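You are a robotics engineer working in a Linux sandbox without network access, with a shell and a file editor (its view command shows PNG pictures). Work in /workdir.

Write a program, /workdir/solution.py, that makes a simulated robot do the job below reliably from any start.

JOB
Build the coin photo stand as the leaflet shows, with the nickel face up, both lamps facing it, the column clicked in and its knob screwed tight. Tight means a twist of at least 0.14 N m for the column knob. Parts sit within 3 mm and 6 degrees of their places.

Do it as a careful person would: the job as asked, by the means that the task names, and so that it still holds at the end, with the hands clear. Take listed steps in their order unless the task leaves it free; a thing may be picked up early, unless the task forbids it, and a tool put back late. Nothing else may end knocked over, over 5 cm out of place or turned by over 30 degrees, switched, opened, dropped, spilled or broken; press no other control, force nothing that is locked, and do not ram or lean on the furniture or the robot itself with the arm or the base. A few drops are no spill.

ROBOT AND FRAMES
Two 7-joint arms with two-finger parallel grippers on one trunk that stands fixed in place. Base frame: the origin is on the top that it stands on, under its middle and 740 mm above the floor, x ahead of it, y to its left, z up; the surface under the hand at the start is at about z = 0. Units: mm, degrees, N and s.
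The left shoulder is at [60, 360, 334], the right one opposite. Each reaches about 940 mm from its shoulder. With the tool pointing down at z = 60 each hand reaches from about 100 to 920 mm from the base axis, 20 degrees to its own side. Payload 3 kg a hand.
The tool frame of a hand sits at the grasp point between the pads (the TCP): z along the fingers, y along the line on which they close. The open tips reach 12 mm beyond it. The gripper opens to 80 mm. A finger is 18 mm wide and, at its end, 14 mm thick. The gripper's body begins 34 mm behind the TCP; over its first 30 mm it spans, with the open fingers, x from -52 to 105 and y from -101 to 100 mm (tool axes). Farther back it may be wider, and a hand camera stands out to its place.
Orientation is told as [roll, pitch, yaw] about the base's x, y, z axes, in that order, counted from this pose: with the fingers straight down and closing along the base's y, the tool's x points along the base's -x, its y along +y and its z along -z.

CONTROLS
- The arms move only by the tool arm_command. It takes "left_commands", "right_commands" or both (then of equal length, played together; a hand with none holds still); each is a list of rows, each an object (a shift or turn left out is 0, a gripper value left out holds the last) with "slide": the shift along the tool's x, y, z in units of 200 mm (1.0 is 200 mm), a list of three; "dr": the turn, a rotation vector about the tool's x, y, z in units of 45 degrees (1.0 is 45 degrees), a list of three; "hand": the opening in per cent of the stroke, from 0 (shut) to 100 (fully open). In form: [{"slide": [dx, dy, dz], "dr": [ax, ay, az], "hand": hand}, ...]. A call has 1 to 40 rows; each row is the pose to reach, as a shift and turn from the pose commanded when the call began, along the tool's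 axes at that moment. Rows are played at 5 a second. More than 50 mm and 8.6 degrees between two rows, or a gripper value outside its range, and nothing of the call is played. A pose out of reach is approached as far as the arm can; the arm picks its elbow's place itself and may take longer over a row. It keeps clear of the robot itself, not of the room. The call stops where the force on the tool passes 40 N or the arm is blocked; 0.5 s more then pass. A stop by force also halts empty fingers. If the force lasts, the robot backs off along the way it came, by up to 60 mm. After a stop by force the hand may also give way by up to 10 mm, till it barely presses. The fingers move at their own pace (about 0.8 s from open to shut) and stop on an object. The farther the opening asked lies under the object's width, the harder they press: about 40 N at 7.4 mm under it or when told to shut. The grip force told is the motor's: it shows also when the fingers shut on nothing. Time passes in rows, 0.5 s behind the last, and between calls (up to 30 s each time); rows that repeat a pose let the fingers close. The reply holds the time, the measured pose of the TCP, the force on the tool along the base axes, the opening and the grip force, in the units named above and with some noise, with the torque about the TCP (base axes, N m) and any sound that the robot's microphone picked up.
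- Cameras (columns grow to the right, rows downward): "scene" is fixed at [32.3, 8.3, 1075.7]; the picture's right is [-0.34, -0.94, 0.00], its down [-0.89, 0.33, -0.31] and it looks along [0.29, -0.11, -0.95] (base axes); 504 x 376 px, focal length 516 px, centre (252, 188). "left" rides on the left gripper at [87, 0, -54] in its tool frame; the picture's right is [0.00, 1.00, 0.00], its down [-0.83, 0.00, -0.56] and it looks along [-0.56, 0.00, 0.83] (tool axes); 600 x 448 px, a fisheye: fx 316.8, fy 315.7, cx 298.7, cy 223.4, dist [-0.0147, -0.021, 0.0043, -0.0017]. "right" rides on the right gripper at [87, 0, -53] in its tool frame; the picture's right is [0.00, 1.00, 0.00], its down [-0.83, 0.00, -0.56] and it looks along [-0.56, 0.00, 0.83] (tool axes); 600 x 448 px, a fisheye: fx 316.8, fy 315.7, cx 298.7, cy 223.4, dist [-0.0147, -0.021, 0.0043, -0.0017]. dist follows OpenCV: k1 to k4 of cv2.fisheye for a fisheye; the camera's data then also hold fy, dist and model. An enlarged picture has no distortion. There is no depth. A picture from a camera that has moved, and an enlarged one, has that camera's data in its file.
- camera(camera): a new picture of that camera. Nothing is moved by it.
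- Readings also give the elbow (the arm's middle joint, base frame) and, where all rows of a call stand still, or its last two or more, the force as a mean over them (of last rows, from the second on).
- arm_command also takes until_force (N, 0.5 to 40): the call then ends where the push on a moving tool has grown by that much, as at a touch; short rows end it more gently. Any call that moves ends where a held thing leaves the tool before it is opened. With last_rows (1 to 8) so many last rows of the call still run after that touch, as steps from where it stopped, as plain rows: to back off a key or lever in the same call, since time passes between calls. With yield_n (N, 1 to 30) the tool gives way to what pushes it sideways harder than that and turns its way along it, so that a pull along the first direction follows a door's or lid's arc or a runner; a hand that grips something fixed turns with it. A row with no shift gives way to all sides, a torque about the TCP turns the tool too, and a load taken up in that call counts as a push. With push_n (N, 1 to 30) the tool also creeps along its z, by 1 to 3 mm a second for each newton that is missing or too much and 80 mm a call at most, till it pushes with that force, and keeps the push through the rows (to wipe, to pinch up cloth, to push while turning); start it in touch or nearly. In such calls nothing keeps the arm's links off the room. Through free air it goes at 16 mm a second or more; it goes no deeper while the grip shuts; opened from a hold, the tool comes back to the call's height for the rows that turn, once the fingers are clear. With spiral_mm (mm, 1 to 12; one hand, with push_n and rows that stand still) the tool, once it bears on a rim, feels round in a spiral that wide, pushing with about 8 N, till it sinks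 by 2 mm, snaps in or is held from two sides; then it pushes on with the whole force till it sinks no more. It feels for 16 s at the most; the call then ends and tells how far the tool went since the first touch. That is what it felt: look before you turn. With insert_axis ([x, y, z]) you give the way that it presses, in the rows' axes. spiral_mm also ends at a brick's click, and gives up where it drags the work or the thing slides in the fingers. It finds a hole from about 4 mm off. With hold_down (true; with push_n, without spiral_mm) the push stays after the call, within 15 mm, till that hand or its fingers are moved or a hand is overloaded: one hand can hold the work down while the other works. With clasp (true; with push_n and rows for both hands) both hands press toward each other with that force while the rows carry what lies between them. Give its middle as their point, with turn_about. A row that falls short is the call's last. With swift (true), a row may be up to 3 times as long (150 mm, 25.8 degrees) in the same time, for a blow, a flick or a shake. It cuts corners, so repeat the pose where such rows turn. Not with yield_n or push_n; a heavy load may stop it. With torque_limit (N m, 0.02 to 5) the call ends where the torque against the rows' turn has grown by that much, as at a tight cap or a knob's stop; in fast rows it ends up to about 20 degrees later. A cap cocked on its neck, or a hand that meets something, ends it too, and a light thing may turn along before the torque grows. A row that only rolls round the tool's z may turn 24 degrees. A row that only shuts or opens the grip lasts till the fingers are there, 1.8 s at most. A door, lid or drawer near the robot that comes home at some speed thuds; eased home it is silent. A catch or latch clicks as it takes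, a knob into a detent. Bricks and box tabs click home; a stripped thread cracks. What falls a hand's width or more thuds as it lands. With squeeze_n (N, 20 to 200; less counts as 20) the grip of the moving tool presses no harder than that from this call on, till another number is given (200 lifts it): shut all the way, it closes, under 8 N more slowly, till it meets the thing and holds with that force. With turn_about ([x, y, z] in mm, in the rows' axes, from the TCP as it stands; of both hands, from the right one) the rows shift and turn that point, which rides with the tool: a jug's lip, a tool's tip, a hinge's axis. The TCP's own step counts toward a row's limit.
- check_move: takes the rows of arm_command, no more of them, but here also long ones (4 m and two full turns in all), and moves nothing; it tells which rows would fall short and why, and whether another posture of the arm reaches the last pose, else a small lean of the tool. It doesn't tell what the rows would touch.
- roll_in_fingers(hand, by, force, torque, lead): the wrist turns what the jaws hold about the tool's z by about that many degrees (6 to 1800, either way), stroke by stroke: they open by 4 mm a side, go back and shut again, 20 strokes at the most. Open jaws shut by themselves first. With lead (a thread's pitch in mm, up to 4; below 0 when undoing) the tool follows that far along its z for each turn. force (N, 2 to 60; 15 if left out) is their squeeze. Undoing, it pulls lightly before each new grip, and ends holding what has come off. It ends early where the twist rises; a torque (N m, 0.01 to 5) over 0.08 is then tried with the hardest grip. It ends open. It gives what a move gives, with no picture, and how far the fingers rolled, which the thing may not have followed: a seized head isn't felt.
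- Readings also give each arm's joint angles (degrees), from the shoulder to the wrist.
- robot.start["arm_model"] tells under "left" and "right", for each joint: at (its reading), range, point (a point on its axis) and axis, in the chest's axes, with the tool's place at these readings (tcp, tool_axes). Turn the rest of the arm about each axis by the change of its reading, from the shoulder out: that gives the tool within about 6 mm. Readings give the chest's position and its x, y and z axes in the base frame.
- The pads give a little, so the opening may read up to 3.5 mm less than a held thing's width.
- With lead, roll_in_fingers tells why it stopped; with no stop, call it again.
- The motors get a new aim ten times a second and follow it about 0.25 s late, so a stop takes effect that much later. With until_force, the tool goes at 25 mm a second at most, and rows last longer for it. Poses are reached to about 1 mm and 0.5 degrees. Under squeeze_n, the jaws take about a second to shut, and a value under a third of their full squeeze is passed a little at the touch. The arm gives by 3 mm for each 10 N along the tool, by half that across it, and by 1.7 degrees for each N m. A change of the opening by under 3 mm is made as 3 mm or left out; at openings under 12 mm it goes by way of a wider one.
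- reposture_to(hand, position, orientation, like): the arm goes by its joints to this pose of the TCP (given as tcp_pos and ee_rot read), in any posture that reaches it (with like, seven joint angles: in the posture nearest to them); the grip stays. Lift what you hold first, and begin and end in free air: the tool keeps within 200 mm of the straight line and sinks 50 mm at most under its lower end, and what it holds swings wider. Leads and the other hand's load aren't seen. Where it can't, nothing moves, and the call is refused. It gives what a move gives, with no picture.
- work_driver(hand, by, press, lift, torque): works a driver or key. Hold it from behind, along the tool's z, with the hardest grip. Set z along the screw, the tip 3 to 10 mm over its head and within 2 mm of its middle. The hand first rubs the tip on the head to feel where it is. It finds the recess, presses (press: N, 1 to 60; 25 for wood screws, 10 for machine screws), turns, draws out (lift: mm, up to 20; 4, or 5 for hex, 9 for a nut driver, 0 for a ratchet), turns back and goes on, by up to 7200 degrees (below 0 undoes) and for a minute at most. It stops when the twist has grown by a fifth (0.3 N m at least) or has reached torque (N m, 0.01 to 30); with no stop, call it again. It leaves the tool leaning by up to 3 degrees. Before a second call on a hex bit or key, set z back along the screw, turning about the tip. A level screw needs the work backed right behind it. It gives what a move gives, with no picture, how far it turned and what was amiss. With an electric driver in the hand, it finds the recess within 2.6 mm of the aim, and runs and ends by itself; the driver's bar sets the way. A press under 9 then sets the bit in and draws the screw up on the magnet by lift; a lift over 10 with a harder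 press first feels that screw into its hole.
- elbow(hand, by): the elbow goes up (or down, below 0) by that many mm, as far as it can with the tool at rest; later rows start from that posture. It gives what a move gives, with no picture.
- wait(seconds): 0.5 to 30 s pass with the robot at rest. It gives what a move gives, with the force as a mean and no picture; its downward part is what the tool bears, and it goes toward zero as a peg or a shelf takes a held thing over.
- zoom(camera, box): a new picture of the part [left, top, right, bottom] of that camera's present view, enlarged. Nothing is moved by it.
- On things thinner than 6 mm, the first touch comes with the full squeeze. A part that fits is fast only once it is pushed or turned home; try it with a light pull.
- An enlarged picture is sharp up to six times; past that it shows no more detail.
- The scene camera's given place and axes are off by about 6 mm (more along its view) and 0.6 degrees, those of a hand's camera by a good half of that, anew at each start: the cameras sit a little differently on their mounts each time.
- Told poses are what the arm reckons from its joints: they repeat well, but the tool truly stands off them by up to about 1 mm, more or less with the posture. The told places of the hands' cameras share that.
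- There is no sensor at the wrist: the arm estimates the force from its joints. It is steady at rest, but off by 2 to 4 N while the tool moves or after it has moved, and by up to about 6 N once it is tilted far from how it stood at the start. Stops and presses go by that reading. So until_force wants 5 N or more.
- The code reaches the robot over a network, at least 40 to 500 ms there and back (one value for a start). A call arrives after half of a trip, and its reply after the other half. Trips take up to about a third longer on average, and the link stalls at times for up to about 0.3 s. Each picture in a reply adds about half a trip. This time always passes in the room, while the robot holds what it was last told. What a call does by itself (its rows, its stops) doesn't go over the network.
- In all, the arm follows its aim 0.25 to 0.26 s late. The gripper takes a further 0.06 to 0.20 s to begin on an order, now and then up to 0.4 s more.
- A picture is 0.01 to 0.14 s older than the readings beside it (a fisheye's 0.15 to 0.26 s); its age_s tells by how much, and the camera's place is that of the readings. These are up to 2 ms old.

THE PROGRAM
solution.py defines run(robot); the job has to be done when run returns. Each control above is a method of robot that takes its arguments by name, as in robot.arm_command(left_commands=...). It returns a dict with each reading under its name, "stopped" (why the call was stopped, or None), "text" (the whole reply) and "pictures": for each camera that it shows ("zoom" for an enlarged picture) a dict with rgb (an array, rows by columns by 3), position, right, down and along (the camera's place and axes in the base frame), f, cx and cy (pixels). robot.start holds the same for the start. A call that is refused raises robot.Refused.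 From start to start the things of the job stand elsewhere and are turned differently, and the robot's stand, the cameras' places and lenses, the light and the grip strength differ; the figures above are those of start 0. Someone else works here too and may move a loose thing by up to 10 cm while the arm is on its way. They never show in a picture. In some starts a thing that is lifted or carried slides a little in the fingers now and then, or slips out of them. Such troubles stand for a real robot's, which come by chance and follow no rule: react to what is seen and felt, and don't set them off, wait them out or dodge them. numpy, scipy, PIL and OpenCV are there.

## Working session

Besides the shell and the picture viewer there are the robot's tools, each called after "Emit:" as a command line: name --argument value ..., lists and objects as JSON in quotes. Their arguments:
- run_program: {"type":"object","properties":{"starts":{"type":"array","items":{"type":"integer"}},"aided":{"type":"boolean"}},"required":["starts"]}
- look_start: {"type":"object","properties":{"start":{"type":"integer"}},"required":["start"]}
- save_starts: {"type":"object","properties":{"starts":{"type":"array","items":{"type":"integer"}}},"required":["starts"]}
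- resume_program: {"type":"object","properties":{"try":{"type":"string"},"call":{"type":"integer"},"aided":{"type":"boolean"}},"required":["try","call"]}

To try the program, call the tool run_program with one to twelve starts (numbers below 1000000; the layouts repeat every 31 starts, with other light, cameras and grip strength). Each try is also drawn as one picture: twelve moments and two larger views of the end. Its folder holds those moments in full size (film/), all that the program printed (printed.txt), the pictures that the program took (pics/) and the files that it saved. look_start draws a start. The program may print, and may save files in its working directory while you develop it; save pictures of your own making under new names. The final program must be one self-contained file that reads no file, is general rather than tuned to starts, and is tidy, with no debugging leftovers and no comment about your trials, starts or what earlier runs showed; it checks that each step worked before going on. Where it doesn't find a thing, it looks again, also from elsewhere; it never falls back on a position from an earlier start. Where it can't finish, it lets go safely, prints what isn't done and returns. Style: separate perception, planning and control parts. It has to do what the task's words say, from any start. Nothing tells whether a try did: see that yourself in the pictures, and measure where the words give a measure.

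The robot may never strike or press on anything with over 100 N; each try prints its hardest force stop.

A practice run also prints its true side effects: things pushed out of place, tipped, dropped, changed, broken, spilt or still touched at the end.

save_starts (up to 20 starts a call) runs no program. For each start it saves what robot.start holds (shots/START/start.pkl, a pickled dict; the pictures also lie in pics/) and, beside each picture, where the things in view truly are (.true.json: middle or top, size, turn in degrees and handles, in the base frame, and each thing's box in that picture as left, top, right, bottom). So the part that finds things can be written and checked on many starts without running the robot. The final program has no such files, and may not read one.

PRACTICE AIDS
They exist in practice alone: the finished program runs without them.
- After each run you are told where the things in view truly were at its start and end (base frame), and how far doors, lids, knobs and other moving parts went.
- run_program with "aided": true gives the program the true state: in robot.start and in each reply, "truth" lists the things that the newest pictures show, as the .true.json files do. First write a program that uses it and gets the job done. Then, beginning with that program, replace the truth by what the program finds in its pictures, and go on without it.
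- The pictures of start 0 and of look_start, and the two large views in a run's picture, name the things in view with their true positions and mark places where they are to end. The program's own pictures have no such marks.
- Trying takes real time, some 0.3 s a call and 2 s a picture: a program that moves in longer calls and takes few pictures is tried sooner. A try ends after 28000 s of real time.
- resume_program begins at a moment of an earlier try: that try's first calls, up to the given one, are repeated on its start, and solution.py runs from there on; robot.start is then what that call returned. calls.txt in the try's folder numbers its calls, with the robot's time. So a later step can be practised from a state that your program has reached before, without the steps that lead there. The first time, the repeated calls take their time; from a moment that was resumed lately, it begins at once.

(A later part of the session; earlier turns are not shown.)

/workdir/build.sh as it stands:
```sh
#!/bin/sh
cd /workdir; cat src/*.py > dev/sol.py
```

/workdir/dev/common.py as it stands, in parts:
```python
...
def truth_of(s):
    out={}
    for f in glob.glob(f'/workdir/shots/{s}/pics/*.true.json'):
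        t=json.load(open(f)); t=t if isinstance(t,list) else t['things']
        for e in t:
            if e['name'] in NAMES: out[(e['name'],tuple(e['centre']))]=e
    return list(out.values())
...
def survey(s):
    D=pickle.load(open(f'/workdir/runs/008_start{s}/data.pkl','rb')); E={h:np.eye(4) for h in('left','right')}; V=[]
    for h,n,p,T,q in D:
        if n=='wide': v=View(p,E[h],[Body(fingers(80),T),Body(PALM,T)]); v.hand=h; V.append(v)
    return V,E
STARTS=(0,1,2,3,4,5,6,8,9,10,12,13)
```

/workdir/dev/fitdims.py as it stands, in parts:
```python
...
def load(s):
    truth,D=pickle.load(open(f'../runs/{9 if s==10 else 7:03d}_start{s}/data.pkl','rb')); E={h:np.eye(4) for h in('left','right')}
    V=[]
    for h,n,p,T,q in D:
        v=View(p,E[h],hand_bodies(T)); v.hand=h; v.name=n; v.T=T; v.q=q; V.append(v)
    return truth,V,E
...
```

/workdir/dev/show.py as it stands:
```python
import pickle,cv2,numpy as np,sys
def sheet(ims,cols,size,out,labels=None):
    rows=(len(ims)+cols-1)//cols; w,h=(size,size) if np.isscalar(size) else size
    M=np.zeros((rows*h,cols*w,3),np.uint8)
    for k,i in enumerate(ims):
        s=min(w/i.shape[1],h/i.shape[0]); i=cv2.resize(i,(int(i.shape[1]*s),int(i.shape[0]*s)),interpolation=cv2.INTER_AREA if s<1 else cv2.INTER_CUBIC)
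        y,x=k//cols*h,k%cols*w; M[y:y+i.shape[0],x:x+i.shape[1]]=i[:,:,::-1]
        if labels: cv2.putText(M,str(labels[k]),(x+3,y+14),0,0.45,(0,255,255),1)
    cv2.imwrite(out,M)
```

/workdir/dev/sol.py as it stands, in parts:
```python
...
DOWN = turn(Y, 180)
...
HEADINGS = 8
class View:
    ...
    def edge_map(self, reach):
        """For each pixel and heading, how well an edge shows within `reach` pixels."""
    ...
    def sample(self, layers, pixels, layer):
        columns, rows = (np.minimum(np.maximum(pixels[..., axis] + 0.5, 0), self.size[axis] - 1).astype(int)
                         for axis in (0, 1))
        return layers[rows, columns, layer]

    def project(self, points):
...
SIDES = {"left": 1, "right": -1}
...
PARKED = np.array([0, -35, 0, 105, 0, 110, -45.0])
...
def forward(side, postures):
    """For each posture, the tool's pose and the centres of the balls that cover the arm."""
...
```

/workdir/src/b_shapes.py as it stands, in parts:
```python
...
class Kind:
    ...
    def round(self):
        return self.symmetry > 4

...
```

```bash
cd /workdir && cat src/g_plan.py
```

```text
# ======================================================================================
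# Planning: free space, grasps and routes
# ======================================================================================

NEAR = 25.0
APPROACH = 30.0


@lru_cache
def hand_points(opening):
    """Points on the hand in the tool frame, and the room that each should keep."""
    parts = ((fingers(opening), 6, 0.0), (PALM, 11, 1.5), (WRIST, 20, 8))
    points = [np.concatenate([np.concatenate([solid.surface(step), solid.rims()]) for solid in shape.solids])
              for shape, step, _ in parts]
    return np.concatenate(points), np.concatenate([np.full(len(some), room)
                                                   for some, (_, _, room) in zip(points, parts)])


def way_out(tool):
    """The direction, as near to upward as can be, in which open fingers leave a part."""
    return unit(Z - tool[2, 1] * tool[:3, 1])


def raised(tool, height):
    return shift(z=height) @ tool


class Grasp(NamedTuple):
    side: str
    tool: np.ndarray
    posture: np.ndarray
    opening: float
    cost: float


class Transfer(NamedTuple):
    """Taking a part up and bringing it to a goal, which is a seat or a place to set it down."""
    pick: Grasp
    place: Grasp
    grip: Grip
    goal: np.ndarray
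    seat: np.ndarray | None
    cost: float


class World:
    """What stands where, and how much room that leaves."""

    def __init__(self):
        self.things = []
        self.wall = NEAREST_WALL
        self.unexplored = [Body(Shape([Prism(400, 900, 0, 268, 560)]), np.eye(4))]

    def the(self, kind):
        return next(thing for thing in self.things if thing.kind is kind)

    def blockers(self, *ignore):
        return [thing.bulk for thing in self.things if thing not in ignore]

    def obstacles(self, side, *ignore):
        other = next(name for name in SIDES if name != side)
        return [*room_bodies(self.wall), *self.unexplored, parked_arm(other), *self.blockers(*ignore)]

    def seat_pose(self, seat):
        return self.the(BASE).pose @ seat


@lru_cache
def room_bodies(wall):
    """The table, the walls, the shelf and the robot's fixed parts."""
    prisms = [Prism(2000, 2000, -200, 0), Prism(200, 2000, 0, 2000, 970), Prism(200, 2000, 630, 2000, 700),
              Prism(2000, 200, 0, 2000, 0, wall - 200),
              *(Prism(80, None, 0, 400, *shoulder(side)[:2]) for side in SIDES), *ROBOT_FEET.shape.solids]
    return [Body(Shape([prism]), np.eye(4)) for prism in prisms]


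@lru_cache
def parked_arm(side):
    tools, balls = forward(side, PARKED)
    centres, radii = [*balls[0], transform(tools[0], -60 * Z)], [*BALL_RADII, 115]
    return Body(Shape([Prism(radius, None, z - radius, z + radius, x, y)
                       for (x, y, z), radius in zip(centres, radii)]), np.eye(4))


def gaps(points, rooms, obstacles):
    """For each obstacle and each set of points, the least spare room, up to NEAR."""
    spare = np.full((len(obstacles), len(points)), NEAR)
    reach = rooms.max() + NEAR
    low, high = points.min((0, 1)) - reach, points.max((0, 1)) + reach
    for row, body in zip(spare, obstacles):
        corners = transform(body.pose, body.shape.vertices)
        first, last = corners.min(0), corners.max(0)
        if np.all(first < high) and np.all(last > low):
            near = (points > first - reach) & (points < last + reach)
            sets, members = np.nonzero(near[..., 0] & near[..., 1] & near[..., 2])
            np.minimum.at(row, sets, body.distance(points[sets, members]) - rooms[members])
    return spare


def crowding(tools, opening, obstacles):
    """The cost of the hand's nearness to obstacles at these tool poses; infinite where it touches."""
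    points, rooms = hand_points(round(opening))
    spare = gaps(np.array([transform(tool, points) for tool in tools]), rooms, obstacles).min(1)
    return np.inf if spare.min() < 0 else (np.maximum(0, 1 - spare / 9) ** 2).sum() * 3


def best_posture(side, tool, ends, obstacles, start=None):
    """The best posture at a tool pose from which the arm also gets to the poses `ends`, and its cost."""
    found = postures_for(side, tool)
    costs = strain(found) + (0 if start is None else np.abs(found - start).max(1) / 90)
    order = np.argsort(costs)[:60:2]
    if len(order) == 0:
        return None, np.inf
    spare = gaps(forward(side, found[order])[1], BALL_RADII, obstacles).min(0)
    for index in order[spare > 8][:6]:
        others = [posture_near(side, end, found[index]) for end in ends]
        if all(other is not None and np.abs(other - found[index]).max() < 45 for other in others):
            return found[index], costs[index] + strain(np.array([found[index], *others])).max() / 2
    return None, np.inf


def grasps_at(tool, width, rise, obstacles, sides):
    """For each arm that can, the grasp at a tool pose which it can enter and leave from above."""
    if tool[2, 2] > -0.2 or abs(tool[2, 1]) > 0.6:
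        return []
    sweep = [pose(step * way_out(tool)) @ tool for step in (0, 15, 35, 65)]
    cost, opening = np.inf, width
    for spare, extra in ((13, 0), (7, 1.5)):
        if cost > 2 + extra:
            cost, opening = min((cost, opening),
                                (extra + crowding(sweep, width + spare, obstacles[sides[0]]), width + spare))
    if cost == np.inf:
        return []
    cost += (angle_between(tool[:3, 2], -Z) / 35) ** 2
    found = [(side, *best_posture(side, tool, [raised(tool, rise)], obstacles[side])) for side in sides]
    return [Grasp(side, tool, posture, opening, cost + effort) for side, posture, effort in found
            if posture is not None]


def holds(kind):
    """The ways to hold a kind of part, the best first: cost, grip and tool pose in the part's frame."""
    found = []
    for grip in kind.grips:
        for tilt in grip.tilts:
            for back in (0, 5, 10, 14) if abs(tilt) >= 30 else (0,):
                tool = pose(grip.point) @ turn(Z, grip.heading) @ DOWN @ turn(Y, tilt) @ shift(z=-back)
                found.append((grip.cost + min(abs(tilt), 30) / 6 + back / 5, grip, tool))
    return sorted(found, key=lambda hold: hold[0])


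def picks(world, part, grip, hold, sides):
    """For each arm that can, its best grasp of a part in a given hold."""
    obstacles = {side: world.obstacles(side) for side in sides}
    found = [grasp for place in same_poses(part)
             for grasp in grasps_at(place @ hold, grip.width, 90, obstacles, sides)]
    return {grasp.side: grasp for grasp in sorted(found, key=lambda grasp: -grasp.cost)}


def best_place(world, part, goals, grip, hold, side, rise):
    """The best grasp for letting a part go at one of the goals, and that goal."""
    found = [(grasp, goal) for goal in goals for grasp in grasps_at(
        goal @ hold, grip.width, rise, {side: [*world.obstacles(side, part), Body(part.shape, goal)]}, [side])]
    return min(found, key=lambda entry: entry[0].cost, default=(None, None))


def plan_fitting(world, part, sides, limit):
    """The best transfer of a part straight to a free seat, if one costs less than the limit."""
    kind, best = part.kind, None
    seats = [seat for seat in kind.seats if not any(thing.seat is seat for thing in world.things)]
    for cost, grip, hold in holds(kind):
        if cost >= limit:
            break
        for side, pick in picks(world, part, grip, hold, sides).items():
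            for seat in seats if cost + pick.cost < limit else ():
                goals = [world.seat_pose(seat) @ twin for twin in kind.twins]
                place, goal = best_place(world, part, goals, grip, hold, side, kind.entry + 45)
                if place and cost + pick.cost + place.cost < limit:
                    limit = cost + pick.cost + place.cost
                    best = Transfer(pick, place, grip, goal, seat, limit)
    return best


def free_spots(world, part):
    """Places on the table or on a board where a part may be set down, the best first."""
    grid = np.array([(x, y, 0.0) for x in range(170, 620, 20) for y in range(-520, 340, 20)])
    boards = [thing for thing in world.things if thing.kind in (STAGE_BOARD, CAMERA_BOARD)]
    for board in boards:
        inset = np.abs(transform(inverse(board.pose), grid)[:, :2]) - board.shape.high[:2]
        grid[inset.max(1) < -25, 2] = BOARD_TOP
    others = [body for body in world.obstacles("left", part) if body.shape.high[2] > 0]
    low, high = (np.min([body.distance(grid + z * Z) for body in others], 0) for z in (4, 60))
    on_board = grid[:, 2] > 0
    holders = [Body(Shape(board.shape.solids[1:]), board.pose) for board in boards]
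    low[on_board] = np.min([body.distance(grid[on_board] + 4 * Z)
                            for body in (*holders, *world.blockers(part, *boards))], 0)
    worth = np.minimum(low, 70) + np.minimum(high, 110) - length(grid - world.the(BASE).centre) / 8
    spots = []
    for index in np.argsort(-worth):
        if low[index] > 42 and all(length(grid[index] - spot) > 55 for spot in spots):
            spots.append(grid[index])
    return spots[:14]


def plan_setting_down(world, part, sides, rest, is_useful):
    """The best transfer that sets a part down in a given way of resting, at a useful place."""
    kind, best, limit = part.kind, None, np.inf
    spots = free_spots(world, part)
    for cost, grip, hold in holds(kind):
        for side, pick in picks(world, part, grip, hold, sides).items() if cost + 4 < limit else ():
            for rank, spot in enumerate(spots):
                so_far = cost + pick.cost + rank / 3
                if so_far + 2 >= limit:
                    break
                goals = [resting(kind, turn(Z, heading) @ rest, spot, spot[2]) for heading in range(0, 360, 30)]
                place, goal = best_place(world, part, goals, grip, hold, side, 60)
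                if place and so_far + place.cost < limit:
                    now, part.pose = part.pose, goal
                    if is_useful():
                        limit = so_far + place.cost
                        best = Transfer(pick, place, grip, goal, None, limit)
                    part.pose = now
                    if best and not is_useful.cheap:
                        return best
    return best


def plan_transfer(world, part, sides):
    """A part goes straight to its seat if a good grasp allows it; else it is first stood up or moved."""
    def fitting(arms=tuple(SIDES), limit=14):
        return plan_fitting(world, part, arms, limit)

    def standing(arms=tuple(SIDES)):
        return plan_setting_down(world, part, arms, UPRIGHT, fitting)

    fitting.cheap, standing.cheap = True, False
    kind = part.kind
    height = abs(part.pose[2, 2]) if kind.reversible else part.pose[2, 2]
    lying = min((kind.rests + kind.rare_rests)[1:], key=lambda rest: abs(rest[2, 2]) - rest[2, :2] @ part.pose[2, :2])
    return (height > 0.7 and fitting(sides) or height > -0.3 and standing(sides)
            or height < 0.7 and plan_setting_down(world, part, sides, lying, standing) or fitting(sides, np.inf))


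def plan_look(world, side, start, thing, earlier=()):
    """Tool poses and postures from which a hand's camera sees a thing well, the best first."""
    obstacles, blockers = world.obstacles(side), world.blockers(thing)
    points = thing.shape.lines[1][thin_out(len(thing.shape.lines[1]), 80)]
    points = transform(thing.pose, points[points[:, 2] > 2])
    options = []
    for heading, slant, distance in itertools.product(range(0, 360, 30), (12, 36), (140, 200, 290)):
        tool = turn(Z, heading) @ DOWN @ turn(Y, 24 - slant)
        sight = tool[:3, :3] @ turn(Y, -24)[:3, 2]
        eye = thing.centre - (distance + thing.shape.radius) * sight
        tool[:3, 3] = eye - tool[:3, :3] @ CAMERA_MOUNT[:3, 3]
        hidden = np.any([body.hides(points, eye) for body in blockers], 0).mean()
        alike = sum(max(0, 1 - angle_between(sight, view.pose[:3, 2]) / 50) for view in earlier)
        edge_on = 1 - abs(sight @ thing.pose[:3, 1]) if thing.kind is LAMP else 0
        options.append((8 * hidden + 5 * alike + 5 * edge_on + distance / 70 - slant / 30, tool))
    found = []
    for cost, tool in sorted(options, key=lambda option: option[0]):
        if len(found) < 6 and spare_room(tool[None], 80, None, obstacles).min() > 16:
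            posture, effort = best_posture(side, tool, [], obstacles, start)
            found += [] if posture is None else [(cost + effort, tool, posture)]
    return [option[1:] for option in sorted(found, key=lambda option: option[0])]


def spare_room(tools, opening, load, obstacles):
    """The least room round the hand and its load, a body in the tool frame, at each tool pose."""
    points, rooms = hand_points(round(opening))
    if load is not None:
        carried = np.concatenate([solid.rims() for solid in load.shape.solids] + [load.shape.skin[0][::3]])
        points = np.concatenate([points, transform(load.pose, carried)])
        rooms = np.concatenate([rooms, np.zeros(len(carried))])
    placed = points @ tools[:, :3, :3].transpose(0, 2, 1) + tools[:, None, :3, 3]
    return gaps(placed, rooms, obstacles).min(0)


def plan_route(side, start, goal, opening, load, obstacles):
    """Postures to pass through from a start to a goal, with straight joint moves between, or None."""
    def room_along(first, last):
        steps = np.linspace(first, last, int(np.abs(last - first).max() / 2.5) + 2)
        tools, balls = forward(side, steps)
        arm = gaps(balls, BALL_RADII, obstacles).min(0)
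        if arm.min() < 0:
            return arm
        level = load is None or tools[:, 2, 2].max() < max(tools[0, 2, 2], tools[-1, 2, 2]) + 0.35
        return np.minimum(arm + 10, spare_room(tools, opening, load, obstacles)) if level else -arm

    def is_free(route):
        for first, last in zip(route, route[1:]):
            room = room_along(first, last)
            ramp = np.arange(len(room)) * 3.0
            if np.any(room < np.minimum(20, np.minimum(room[0] + ramp, room[-1] + ramp[::-1]) - 3).clip(0)):
                return False
        return True

    def above(posture, height):
        higher = posture_near(side, raised(forward(side, posture)[0][0], height), posture) if height else None
        return [] if higher is None else [higher]

    heights = sorted(itertools.product((0, 60, 130, 210), repeat=2), key=sum)
    for first, last in heights:
        route = [start, *above(start, first), *above(goal, last), goal]
        if is_free(route):
            return route
    chance = np.random.default_rng(0)
    for attempt in range(60):
        middle = (start + goal) / 2 + chance.random() * (PARKED - (start + goal) / 2) * (0, 1, 1, 1, 1, 1, 0)
        middle = np.clip(middle + chance.normal(0, 5 + attempt / 2, 7), JOINT_LOW + 10, JOINT_HIGH - 10)
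        route = [start, *above(start, 130), middle, *above(goal, 130), goal]
        if is_free(route):
            return route
    return None
```

```bash
cd /workdir && cat dev/common.py dev/pl.py dev/det.py dev/cache.py; cat solution.py; cat dev/lib0.py
```

```text
import sys,pickle,json,glob,time,os
sys.path.insert(0,'/workdir/dev')
from sol import *
import sol
from show import sheet
np.set_printoptions(suppress=True,precision=2,linewidth=200)
NAMES={'photo stand base':BASE,'coin stage':STAGE,'nickel capsule':CAPSULE,'diffuser tube':TUBE,'plug-in lamp':LAMP,'height spacer':SPACER,'camera arm':ARM,'macro camera':CAMERA,'square column':COLUMN,'column knob':KNOB,'photo stand leaflet':LEAFLET,'stage parts board':STAGE_BOARD,'camera parts board':CAMERA_BOARD}
def truth_of(s):
    out={}
    for f in glob.glob(f'/workdir/shots/{s}/pics/*.true.json'):
        t=json.load(open(f)); t=t if isinstance(t,list) else t['things']
        for e in t:
            if e['name'] in NAMES: out[(e['name'],tuple(e['centre']))]=e
    return list(out.values())
def draw(view,bodies,blockers=(),col=(0,255,255),im=None,k=1):
    im=cv2.resize(view.rgb,None,fx=k,fy=k,interpolation=cv2.INTER_CUBIC) if im is None else im
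    for b in bodies:
        P,_=view.edge_points(b,[o for o in blockers if o is not b])
        for u,v in view.project(transform(b.pose,P)): cv2.circle(im,(int(((u+.5)*k-.5)*16),int(((v+.5)*k-.5)*16)),12,col,-1,cv2.LINE_AA,4)
    return im
def survey(s):
    D=pickle.load(open(f'/workdir/runs/008_start{s}/data.pkl','rb')); E={h:np.eye(4) for h in('left','right')}; V=[]
    for h,n,p,T,q in D:
        if n=='wide': v=View(p,E[h],[Body(fingers(80),T),Body(PALM,T)]); v.hand=h; V.append(v)
    return V,E
STARTS=(0,1,2,3,4,5,6,8,9,10,12,13)
from common import *
K={k.name:k for k in NAMES.values()}
def world_of(s):
    w=World(); w.unexplored=[]; w.things=[Thing(K[n],p) for n,p in pickle.load(open(f'world{s}.pkl','rb'))]
    w.wall=min(-585,w.the(CAMERA_BOARD).centre[1]-355)
    for t in w.things:
        if t.kind.seats: unroll(t)
        f=laid_flat(t)
        if f is not None: t.pose=f
    return w
def dry(w,s):
    out=[]; T0=time.time(); q={h:PARKED for h in SIDES}
    for k in STEPS:
        part=next(t for t in w.things if t.kind is k and t.seat is None)
        for it in range(4):
            t0=time.time(); tr=plan_transfer(w,part,list(SIDES)); t1=time.time()-t0
            if tr is None: out.append(f'!!{k.name} NONE {part.centre.round()} {part.pose[:3,2].round(1)} {t1:.0f}s'); part.seat=[x for x in k.seats if not any(t.seat is x for t in w.things)][0]; part.pose=w.seat_pose(part.seat); break
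            h=tr.pick.side; looks=plan_look(w,h,q[h],part); fl=''
            pre=posture_near(h,pose(45*way_out(tr.pick.tool))@tr.pick.tool,tr.pick.posture)
            if not looks: fl+='!!nolook'
            else:
                r=plan_route(h,q[h],looks[0][1],80,None,w.obstacles(h)); fl+='!!' if r is None else str(len(r)-1)
                r=plan_route(h,looks[0][1],pre,tr.pick.opening,None,w.obstacles(h)); fl+='!!' if r is None else str(len(r)-1)
            a=posture_near(h,raised(tr.pick.tool,60),tr.pick.posture); b=posture_near(h,raised(tr.place.tool,(k.entry if tr.seat is not None else 0)+25),tr.place.posture)
            r=plan_route(h,a,b,tr.grip.width,Body(k.shape,inverse(tr.pick.tool)@part.pose),w.obstacles(h,part)); fl+='!!' if r is None else str(len(r)-1)
            q={x:PARKED for x in SIDES}; q[h]=posture_near(h,raised(tr.place.tool,120),tr.place.posture)
            if q[h] is None: q[h]=b
            out.append(f"{k.name.split()[-1][:4]}{'' if tr.seat is not None else '>'+str(tr.goal[:2,3].round())} {h[0]} c{tr.cost:.0f} t{angle_between(tr.pick.tool[:3,2],-Z):.0f}/{angle_between(tr.place.tool[:3,2],-Z):.0f} r{fl} {t1:.0f}+{time.time()-t0-t1:.0f}s")
            part.pose=tr.goal; part.seat=tr.seat
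            if tr.seat is not None: break
    print(s,'%.0fs'%(time.time()-T0),' | '.join(out),flush=True)
if __name__=='__main__':
    for s in map(int,sys.argv[1:]): dry(world_of(s),s)
from common import *
def err(th,tr):
    c=th.centre if th.kind is not LEAFLET else th.pose[:3,3]+96*unit(th.pose[:3,1]*(1,1,0))+(0,0,133)
    t=min([t for t in tr if NAMES[t['name']] is th.kind],key=lambda t:np.linalg.norm(c-t['centre']))
    yaw=np.degrees(np.arctan2(th.pose[1,0],th.pose[0,0]))+180*(th.kind is LAMP); sp=360/th.kind.symmetry
    return np.linalg.norm(c-t['centre']),angle_between(th.pose[:3,2],Z)-t['tilt']-27*(th.kind is LEAFLET),0 if th.kind.round or t['tilt']>45 else (yaw-t['yaw']+sp/2)%sp-sp/2
if __name__=='__main__':
  ims=[]
  for s in map(int,sys.argv[1:]):
    V,E=survey(s); tr=truth_of(s); known=[]; out=[]; t0=time.time()
    for k in (BASE,LEAFLET,STAGE_BOARD,CAMERA_BOARD,ARM,SPACER,STAGE,COLUMN,CAMERA,TUBE,CAPSULE,KNOB,LAMP):
        t1=time.time(); n=2 if k is LAMP else 1
        r=find(k,V,known,n); known+=[t for _,t in r[:n]]
        if k is BASE: calibrate(r[0][1],V,(8,5,3,2,1.2,.8))
        for i,(sc,th) in enumerate(r[:n]):
            e=err(th,tr); out.append('%s%s %.2f %.0f,%.0f,%.0f'%('!!' if e[0]>6 or abs(e[1])>15 or abs(e[2])>8 else '',k.name.split()[-1][:4],sc,*e))
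        if len(r)<n: out.append('!!MISSING '+k.name)
    print(s,'%.0fs'%(time.time()-t0),' | '.join(out),flush=True)
    ims+=[draw(v,known,known,k=1.5) for v in (V[2],V[6])]
  sheet(ims[:4],2,(900,672),'m.png')
from common import *
for s in map(int,sys.argv[1:]):
    V,E=survey(s); known=[]; tr=truth_of(s)
    for k in (BASE,LEAFLET,STAGE_BOARD,CAMERA_BOARD,ARM,SPACER,STAGE,COLUMN,CAMERA,TUBE,CAPSULE,KNOB,LAMP):
        if k is LEAFLET:
            t=[t for t in tr if 'leaflet' in t['name']][0]; known.append(Thing(k,shift(*t['centre'][:2],0)@turn(Z,t['yaw'])@shift(0,-96,0)@turn(X,-27))); continue
        r=find(k,V,known,2 if k is LAMP else 1); known+=[t for _,t in r]
        if k is BASE: calibrate(r[0][1],V,(8,5,3,2,1.2,.8))
    pickle.dump([(t.kind.name,t.pose) for t in known],open(f'world{s}.pkl','wb'))
import numpy as np, time, pickle
from scipy.spatial.transform import Rotation as Rot
R0=np.diag([-1.,1,-1])
def pose(p,R=np.eye(3)):
    T=np.eye(4);T[:3,:3]=R;T[:3,3]=p;return T
def inv(T): return pose(-T[:3,:3].T@T[:3,3],T[:3,:3].T)
def rpy(a): return Rot.from_euler('xyz',a,degrees=True).as_matrix()@R0
def tool(p,yaw=0,pitch=0,roll=0): return pose(p,rpy([roll,pitch,yaw]))
MOUNT=pose([87,0,-54],np.array([[0,1,0],[-.8272,0,-.562],[-.562,0,.8272]]).T)
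def look_at(pt,dist,yaw,pitch,off=-10):
    R=rpy([0,pitch,yaw]); a=np.radians(34.2+off); d=R@np.array([-np.sin(a),0,np.cos(a)])
    c=np.array(pt,float)-dist*d
    return pose(c-R@MOUNT[:3,3],R)
class Bot:
    def __init__(s,robot): s.r=robot; s.last=robot.start
    def T(s,h): return pose(s.last[h+'_tcp_pos'],rpy(s.last[h+'_ee_rot']))
    def rows(s,h,G,step=45,ang=8,n=None,hand=None):
        D=inv(s.T(h))@G; rv=Rot.from_matrix(D[:3,:3]).as_rotvec(degrees=True)
        n=n or max(1,int(np.ceil(max(np.linalg.norm(D[:3,3])/step,np.linalg.norm(rv)/ang))))
        rows=[{'slide':(D[:3,3]*i/n/200).tolist(),'dr':(rv*i/n/45).tolist()} for i in range(1,n+1)]
        if hand is not None:
            for r in rows: r['hand']=hand
        return rows
    def go(s,h,G,step=45,ang=8,hand=None,**k):
        t=time.time()
        s.last=s.r.arm_command(**{h+'_commands':s.rows(h,G,step,ang,hand=hand)},**k)
        D=inv(G)@s.T(h)
        print('go',h,G[:3,3].round(1),'err',D[:3,3].round(1),Rot.from_matrix(D[:3,:3]).as_rotvec(degrees=True).round(1),'stop',s.last['stopped'],'q',s.last[h+'_joint angles'],'F',s.last[h+'_force'],'t %.1f rt %.1f'%(s.last['time'],time.time()-t),flush=True)
        return s.last
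    def cam(s,h):
        t=time.time(); r=s.r.camera(camera=h); print('cam rt %.1f'%(time.time()-t)); return r['pictures'][h]
    def zoom_at(s,h,pt,half):
        C=s.T(h)@MOUNT; q=C[:3,:3].T@(np.array(pt)-C[:3,3]); r=np.hypot(q[0],q[1]); th=np.arctan2(r,q[2]); td=th*(1-.0147*th**2-.021*th**4)
        u=298.7+316.8*td*q[0]/r; v=223.4+315.7*td*q[1]/r; w=half/np.linalg.norm(q)*316
        box=[max(0,int(u-w*1.33)),max(0,int(v-w)),min(600,int(u+w*1.33)),min(448,int(v+w))]
        t=time.time(); p=s.r.zoom(camera=h,box=box)['pictures']['zoom']; print('zoom',box,{k:v for k,v in p.items() if k!='rgb'},'rt %.1f'%(time.time()-t)); return p
SHOULDER={'left':np.array([60.,360,334]),'right':np.array([60.,-360,334])}
QLO=np.array([-164,-99,-164,6,-164,-33,-209.]);QHI=np.array([164,99,164,174,164,179,119.])
def rot_batch(axis,a):
    c,s=np.cos(a),np.sin(a); R=np.zeros(np.shape(a)+(3,3)); i,j=(axis+1)%3,(axis+2)%3
    R[...,axis,axis]=1;R[...,i,i]=c;R[...,j,j]=c;R[...,j,i]=s;R[...,i,j]=-s; return R
def fk(h,q):
    q=np.radians(np.asarray(q,float))*(np.array([-1,1,-1,1,-1,1,-1]) if h=='left' else 1)
    R=np.eye(3);p=SHOULDER[h];out=[]
    for k,(ax,off) in enumerate(zip((2,1,2,1,2,1,2),([0,0,0],[0,0,0],[0,0,316],[82.5,0,0],[-82.5,0,384],[0,0,0],[-88,0,0]))):
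        p=p+R@np.array(off,float); R=R@rot_batch(ax,q[...,k]); out.append((p,R))
    return p+R@np.array([0,0,207.]),R
def ik(h,T,n=72):
    m=np.array([1,-1 if h=='left' else 1,1]); R=T[:3,:3]*m*m[:,None]; p=(T[:3,3]-SHOULDER[h])*m
    q7=np.radians(np.linspace(QLO[6],QHI[6],n)); R6=R@rot_batch(2,-q7)
    W=p-207*R[:,2]+88*R6[:,:,0]; d2=(W**2).sum(1)
    a,b=np.hypot(316,82.5),np.hypot(384,82.5)
    with np.errstate(invalid='ignore'):
        q4=np.arccos((d2-a*a-b*b)/(2*a*b))+np.arctan2(82.5,316)+np.arctan2(82.5,384)
        w4=np.einsum('nji,j->ni',rot_batch(1,q4),[82.5,0,316])+[-82.5,0,384]
        w6=np.einsum('nji,nj->ni',R6,W); r=np.hypot(w6[:,0],w6[:,2]); out=[]
        for s in (1,-1):
            q6=s*np.arccos(w4[:,2]/r)-np.arctan2(w6[:,0],w6[:,2])
            w5=np.einsum('nij,nj->ni',rot_batch(1,q6),w6)
            q5=np.arctan2(w4[:,1],w4[:,0])-np.arctan2(w5[:,1],w5[:,0])
            R3=R6@rot_batch(1,-q6)@rot_batch(2,-q5)@rot_batch(1,-q4)
            for t in (1,-1):
                q2=t*np.arccos(R3[:,2,2]); q1=np.arctan2(t*R3[:,1,2],t*R3[:,0,2]); q3=np.arctan2(t*R3[:,2,1],-t*R3[:,2,0])
                q=np.degrees(np.stack([q1,q2,q3,q4,q5,q6,q7],1)); q[:,:6]=(q[:,:6]+180)%360-180; out.append(q)
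    q=np.concatenate(out); return q[((q>=QLO+3)&(q<=QHI-3)).all(1)]
def best(h,T,q0=None):
    q=ik(h,T,200)
    if not len(q): return None
    c=(q[:,2]/40)**2+(q[:,4]/90)**2+(q[:,0]/90)**2+(np.maximum(0,20-np.minimum(q-QLO,QHI-q))**2).sum(1)/100
    return q[c.argmin()]
def repo(b,h,T,q=None):
    q=best(h,T) if q is None else q
    if q is None: print('no ik',T[:3,3]); return False
    t=time.time()
    try: b.last=b.r.reposture_to(hand=h,position=T[:3,3].tolist(),orientation=Rot.from_matrix(T[:3,:3]@R0).as_euler('xyz',degrees=True).tolist(),like=q.tolist())
    except b.r.Refused as e: print('refused',h,T[:3,3].round(),q.round(),e); return False
    D=inv(T)@b.T(h)
    print('repo',h,T[:3,3].round(),'err',D[:3,3].round(1),'q',q.round(),'dq',(b.last[h+'_joint angles']-q).round(1),b.last['stopped'],'t %.1f rt %.1f'%(b.last['time'],time.time()-t)); return True
def run(robot):
    import builtins
    log=open('log.txt','w'); pr=builtins.print
    builtins.print=lambda *a,**k: pr(*a,file=log,flush=True)
    b=Bot(robot); np.set_printoptions(suppress=True,linewidth=200)
    truth=robot.start['truth']; data=[]
    if isinstance(truth,dict): truth=truth['things']
    g={t['name']:t for t in truth}; t=g['photo stand base']; B=pose([*t['centre'][:2],0],Rot.from_euler('z',t['yaw'],degrees=True).as_matrix())
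    w=lambda p:B[:3,:3]@p+B[:3,3]
    for h,y in (('left',400),('right',-400)):
        p=b.T(h)[:3,3].copy(); p[2]=max(p[2],340); b.go(h,tool(p)); repo(b,h,tool([430,y,360]))
    h='left'; c=w([0,0,22]); repo(b,h,tool([400,c[1]+100,300]))
    for yaw,pitch,d,off in ((0,22,230,-12),(-60,0,240,-10),(-120,0,220,-20),(-190,0,220,-25),(-100,0,170,0),(0,0,170,-25)):
        if repo(b,h,look_at(c,d,yaw,pitch,off)):
            for k in range(3):
                b.last=robot.wait(seconds=0.5); p=b.cam(h); print('told',b.last[h+'_tcp_pos'],b.last[h+'_ee_rot'],p['position'],p['along'])
                if yaw: break
            data.append((h,'photo stand base',p,b.T(h),b.last[h+'_joint angles']))
            data.append((h,'photo stand base',b.zoom_at(h,c,95),b.T(h),b.last[h+'_joint angles']))
            for n,p,r in (('rec',[0,-20,22],28),('slot',[66,-20,22],20),('sock',[0,55,40],26)):
                try: data.append((h,n,b.zoom_at(h,w(p),r),b.T(h),b.last[h+'_joint angles']))
                except robot.Refused as e: print(e)
    pickle.dump((truth,data),open('data.pkl','wb'))
    builtins.print=pr
import numpy as np, time, pickle
from scipy.spatial.transform import Rotation as Rot
R0=np.diag([-1.,1,-1])
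def pose(p,R=np.eye(3)):
    T=np.eye(4);T[:3,:3]=R;T[:3,3]=p;return T
def inv(T): return pose(-T[:3,:3].T@T[:3,3],T[:3,:3].T)
def rpy(a): return Rot.from_euler('xyz',a,degrees=True).as_matrix()@R0
def tool(p,yaw=0,pitch=0,roll=0): return pose(p,rpy([roll,pitch,yaw]))
MOUNT=pose([87,0,-54],np.array([[0,1,0],[-.8272,0,-.562],[-.562,0,.8272]]).T)
def look_at(pt,dist,yaw,pitch,off=-10):
    R=rpy([0,pitch,yaw]); a=np.radians(34.2+off); d=R@np.array([-np.sin(a),0,np.cos(a)])
    c=np.array(pt,float)-dist*d
    return pose(c-R@MOUNT[:3,3],R)
class Bot:
    def __init__(s,robot): s.r=robot; s.last=robot.start
    def T(s,h): return pose(s.last[h+'_tcp_pos'],rpy(s.last[h+'_ee_rot']))
    def rows(s,h,G,step=45,ang=8,n=None,hand=None):
        D=inv(s.T(h))@G; rv=Rot.from_matrix(D[:3,:3]).as_rotvec(degrees=True)
        n=n or max(1,int(np.ceil(max(np.linalg.norm(D[:3,3])/step,np.linalg.norm(rv)/ang))))
        rows=[{'slide':(D[:3,3]*i/n/200).tolist(),'dr':(rv*i/n/45).tolist()} for i in range(1,n+1)]
        if hand is not None:
            for r in rows: r['hand']=hand
        return rows
    def go(s,h,G,step=45,ang=8,hand=None,**k):
        t=time.time()
        s.last=s.r.arm_command(**{h+'_commands':s.rows(h,G,step,ang,hand=hand)},**k)
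        D=inv(G)@s.T(h)
        print('go',h,G[:3,3].round(1),'err',D[:3,3].round(1),Rot.from_matrix(D[:3,:3]).as_rotvec(degrees=True).round(1),'stop',s.last['stopped'],'q',s.last[h+'_joint angles'],'F',s.last[h+'_force'],'t %.1f rt %.1f'%(s.last['time'],time.time()-t),flush=True)
        return s.last
    def cam(s,h):
        t=time.time(); r=s.r.camera(camera=h); print('cam rt %.1f'%(time.time()-t)); return r['pictures'][h]
    def zoom_at(s,h,pt,half):
        C=s.T(h)@MOUNT; q=C[:3,:3].T@(np.array(pt)-C[:3,3]); r=np.hypot(q[0],q[1]); th=np.arctan2(r,q[2]); td=th*(1-.0147*th**2-.021*th**4)
        u=298.7+316.8*td*q[0]/r; v=223.4+315.7*td*q[1]/r; w=half/np.linalg.norm(q)*316
        box=[max(0,int(u-w*1.33)),max(0,int(v-w)),min(600,int(u+w*1.33)),min(448,int(v+w))]
        t=time.time(); p=s.r.zoom(camera=h,box=box)['pictures']['zoom']; print('zoom',box,{k:v for k,v in p.items() if k!='rgb'},'rt %.1f'%(time.time()-t)); return p
```

View /workdir/start0/pics/000_scene.png

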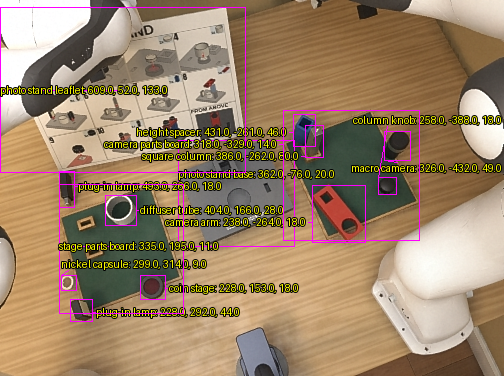

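```bash
cd /workdir/dev && export OMP_NUM_THREADS=1 && ../build.sh && cat > t1.py <<'E'
from common import *
tr,D=pickle.load(open('/workdir/runs/009_start10/data.pkl','rb'))
for h,n,p,T,q in D[:5]: print(n,p['rgb'].shape,{k:(np.round(v,3).tolist() if k not in('model',) and not isinstance(v,str) else v) for k,v in p.items() if k!='rgb'})
print(T)
def wall(views):
    ys=np.arange(-560,-900,-3.0); xs=np.arange(180,740,8.0)
    P=np.stack(np.meshgrid(xs,ys,[0.0]),-1)[:,:,0]
    tot=cnt=0
    for v in views:
        px=v.project(P); al=v.project(P+X)-px
        hd=np.rint(np.arctan2(al[...,1],al[...,0])*HEADINGS/np.pi).astype(int)%HEADINGS
        seen=v.sample(v.clear,px,0)
        tot=tot+(v.sample(v.edge_map(4),px,hd)*seen).sum(1); cnt=cnt+seen.sum(1)
    sc=tot/(cnt+10)
    pk=[(int(ys[i]),round(sc[i],2),int(cnt[i])) for i in range(1,len(ys)-1) if sc[i]>sc[i-1] and sc[i]>=sc[i+1] and sc[i]>.2]
    return pk
for s in STARTS:
    V,E=survey(s); cb=[t for t in truth_of(s) if t['name']=='camera parts board'][0]
    print(s,cb['centre'][1],wall([v for v in V if v.hand=='right']))
E
python t1.py; cat /workdir/runs/009_start10/calls.txt | head -20
```

```text
photo stand base (448, 600, 3) {'position': [272.6, -162.8, 252.1], 'right': [0.006, 1.0, 0.004], 'down': [0.978, -0.007, 0.211], 'along': [0.211, 0.003, -0.978], 'f': 316.8, 'cx': 298.7, 'cy': 223.4, 'fy': 315.7, 'dist': [-0.015, -0.021, 0.004, -0.002], 'model': 'fisheye', 'age_s': 0.204}
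photo stand base (600, 600, 3) {'position': [272.6, -162.8, 252.2], 'right': [0.006, 1.0, 0.004], 'down': [0.978, -0.007, 0.211], 'along': [0.211, 0.003, -0.978], 'f': 400.3, 'cx': 304.9, 'cy': 427.2, 'age_s': 0.231}
rec (600, 600, 3) {'position': [272.6, -162.8, 252.1], 'right': [0.006, 1.0, 0.004], 'down': [0.978, -0.007, 0.211], 'along': [0.211, 0.003, -0.978], 'f': 1728.4, 'cx': 328.0, 'cy': 850.4, 'age_s': 0.212}
slot (600, 600, 3) {'position': [272.6, -162.8, 252.1], 'right': [0.006, 1.0, 0.004], 'down': [0.978, -0.007, 0.211], 'along': [0.211, 0.003, -0.978], 'f': 2238.2, 'cx': 1011.3, 'cy': 944.8, 'age_s': 0.205}
sock (600, 600, 3) {'position': [272.6, -162.8, 252.2], 'right': [0.006, 1.0, 0.004], 'down': [0.978, -0.007, 0.211], 'along': [0.211, 0.003, -0.978], 'f': 1867.8, 'cx': 267.7, 'cy': 225.9, 'age_s': 0.209}
[[  -0.93    0.     -0.37  333.2 ]
 [   0.      1.      0.   -162.7 ]
 [   0.37    0.     -0.93  169.8 ]
 [   0.      0.      0.      1.  ]]
0 -329.0 [(-698, np.float64(0.8), 200)]
1 -220.0 [(-590, np.float64(0.84), 249)]
2 -231.0 [(-599, np.float64(0.85), 252)]
3 -420.0 [(-797, np.float64(0.79), 170)]
4 -420.0 [(-797, np.float64(0.76), 169)]
5 -220.0 [(-593, np.float64(0.85), 249)]
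6 -437.0 [(-779, np.float64(0.77), 164)]
8 -220.0 [(-584, np.float64(0.85), 250)]
9 -220.0 [(-593, np.float64(0.84), 250)]
10 -455.0 [(-575, np.float64(0.26), 248), (-794, np.float64(0.78), 169)]
12 -298.0 [(-695, np.float64(0.81), 203)]
13 -220.0 [(-590, np.float64(0.87), 250)]
1 0.8 s arm_command
2 3.1 s reposture_to
3 3.9 s arm_command
4 5.2 s reposture_to
5 8.1 s reposture_to
6 9.6 s reposture_to
7 10.7 s wait
8 10.8 s camera
9 11.9 s wait
10 12.1 s camera
11 13.2 s wait
12 13.3 s camera
13 13.5 s zoom
14 13.7 s zoom
15 13.8 s zoom
16 14.0 s zoom
17 15.7 s reposture_to
18 16.8 s wait
19 16.9 s camera
20 17.1 s zoom
```

```bash
cd /workdir/dev && export OMP_NUM_THREADS=1 && cat > t1.py <<'E'
from common import *
D=pickle.load(open(f'/workdir/runs/008_start0/data.pkl','rb'))
for h,n,p,T,q in D: print(h,n,T[:3,3].round(),Rotation.from_matrix((T@DOWN)[:3,:3]).as_euler('xyz',degrees=True).round(),np.round(p['position']),np.round(q))
for h in SIDES: print(forward(h,PARKED)[0][0])
import glob
for s in range(16):
    st=pickle.load(open(f'/workdir/shots/{s}/start.pkl','rb')); print(s,np.round(st['left_tcp_pos']),np.round(st['right_tcp_pos']),np.round(st['left_ee_rot']),np.round(st['right_ee_rot']))
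print(st.keys())
E
python t1.py
```

```text
left wide [393. 430. 319.] [-0. 20.  0.] [329. 430. 399.] [ -7. -23.  -3. 142.  -4.  81.  -8.]
left wide [484. 280. 307.] [ 0. 33.  0.] [440. 280. 400.] [ 16.   2.  -8. 118.   5.  93.   7.]
left wide [360. 130. 325.] [ 0. 15. -0.] [290. 130. 399.] [ 27. -22.   6. 140.  10.  74.  28.]
left wide [452.   0. 311.] [-0. 28.  0.] [400.   0. 400.] [ 28.  12.   9. 105.  15.  86.  33.]
left finger [452.   0. 311.] [-0. 28.  0.] [400.   0. 400.] 80.0
left finger [452.   0. 311.] [-0. 28.  0.] [400.   0. 400.] 80.0
right wide [ 393. -510.  320.] [ 0. 20.  0.] [ 330. -510.  400.] [-18. -20.  -2. 139.  -8.  79. -18.]
right wide [ 483. -361.  307.] [-0. 33. -0.] [ 440. -360.  399.] [-17.   1.  17. 119.  -0.  93.   0.]
right wide [ 360. -210.  325.] [-0. 15.  0.] [ 291. -209.  400.] [ 20. -29.   3. 146.   7.  77.  20.]
right wide [452. -80. 312.] [-0. 28.  0.] [401. -80. 400.] [ 23.   4.   8. 114.  13.  86.  26.]
right finger [452. -80. 312.] [-0. 28.  0.] [401. -80. 400.] 80.0
right finger [452. -80. 312.] [-0. 28.  0.] [401. -80. 400.] 80.0
[[ -0.71   0.71  -0.   366.96]
 [  0.71   0.71   0.   360.  ]
 [  0.    -0.    -1.   642.03]
 [  0.     0.     0.     1.  ]]
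[[  -0.71   -0.71   -0.    366.96]
 [  -0.71    0.71    0.   -360.  ]
 [   0.      0.     -1.    642.03]
 [   0.      0.      0.      1.  ]]
0 [633.  94. 259.] [ 584. -374.  265.] [0. 0. 0.] [0. 0. 0.]
1 [517. 215. 289.] [ 488. -322.  252.] [0. 0. 0.] [0. 0. 0.]
2 [508. 224. 303.] [ 513. -222.  328.] [0. 0. 0.] [0. 0. 0.]
3 [616. -39. 265.] [ 366. -475.  289.] [0. 0. 0.] [ 0. -0.  0.]
4 [618. -10. 287.] [ 495. -490.  276.] [0. 0. 0.] [0. 0. 0.]
5 [503. 327. 321.] [ 564. -147.  255.] [0. 0. 0.] [0. 0. 0.]
6 [616. -57. 267.] [ 388. -432.  265.] [0. 0. 0.] [0. 0. 0.]
7 [507. 269. 336.] [ 569. -178.  297.] [0. 0. 0.] [0. 0. 0.]
8 [582. 336. 246.] [ 561. -190.  316.] [0. 0. 0.] [0. 0. 0.]
9 [484. 258. 330.] [ 515. -187.  251.] [-0.  0.  0.] [0. 0. 0.]
10 [558. -40. 352.] [ 424. -519.  356.] [0. 0. 0.] [0. 0. 0.]
11 [556.  66. 265.] [ 483. -388.  312.] [0. 0. 0.] [0. 0. 0.]
12 [597.  67. 288.] [ 534. -436.  343.] [0. 0. 0.] [0. 0. 0.]
13 [569. 251. 322.] [ 521. -287.  321.] [0. 0. 0.] [0. 0. 0.]
14 [531. 178. 276.] [ 572. -172.  319.] [0. 0. 0.] [0. 0. 0.]
15 [548. 296. 273.] [ 588. -198.  324.] [0. 0. 0.] [0. 0. 0.]
dict_keys(['stopped', 'text', 'time', 'left_tcp_pos', 'left_ee_rot', 'left_force', 'left_torque', 'left_gripper_width', 'left_grip_force', 'left_joint angles', 'left_elbow', 'right_tcp_pos', 'right_ee_rot', 'right_force', 'right_torque', 'right_gripper_width', 'right_grip_force', 'right_joint angles', 'right_elbow', 'chest position', 'chest axes', 'pictures', 'arm_model'])
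```

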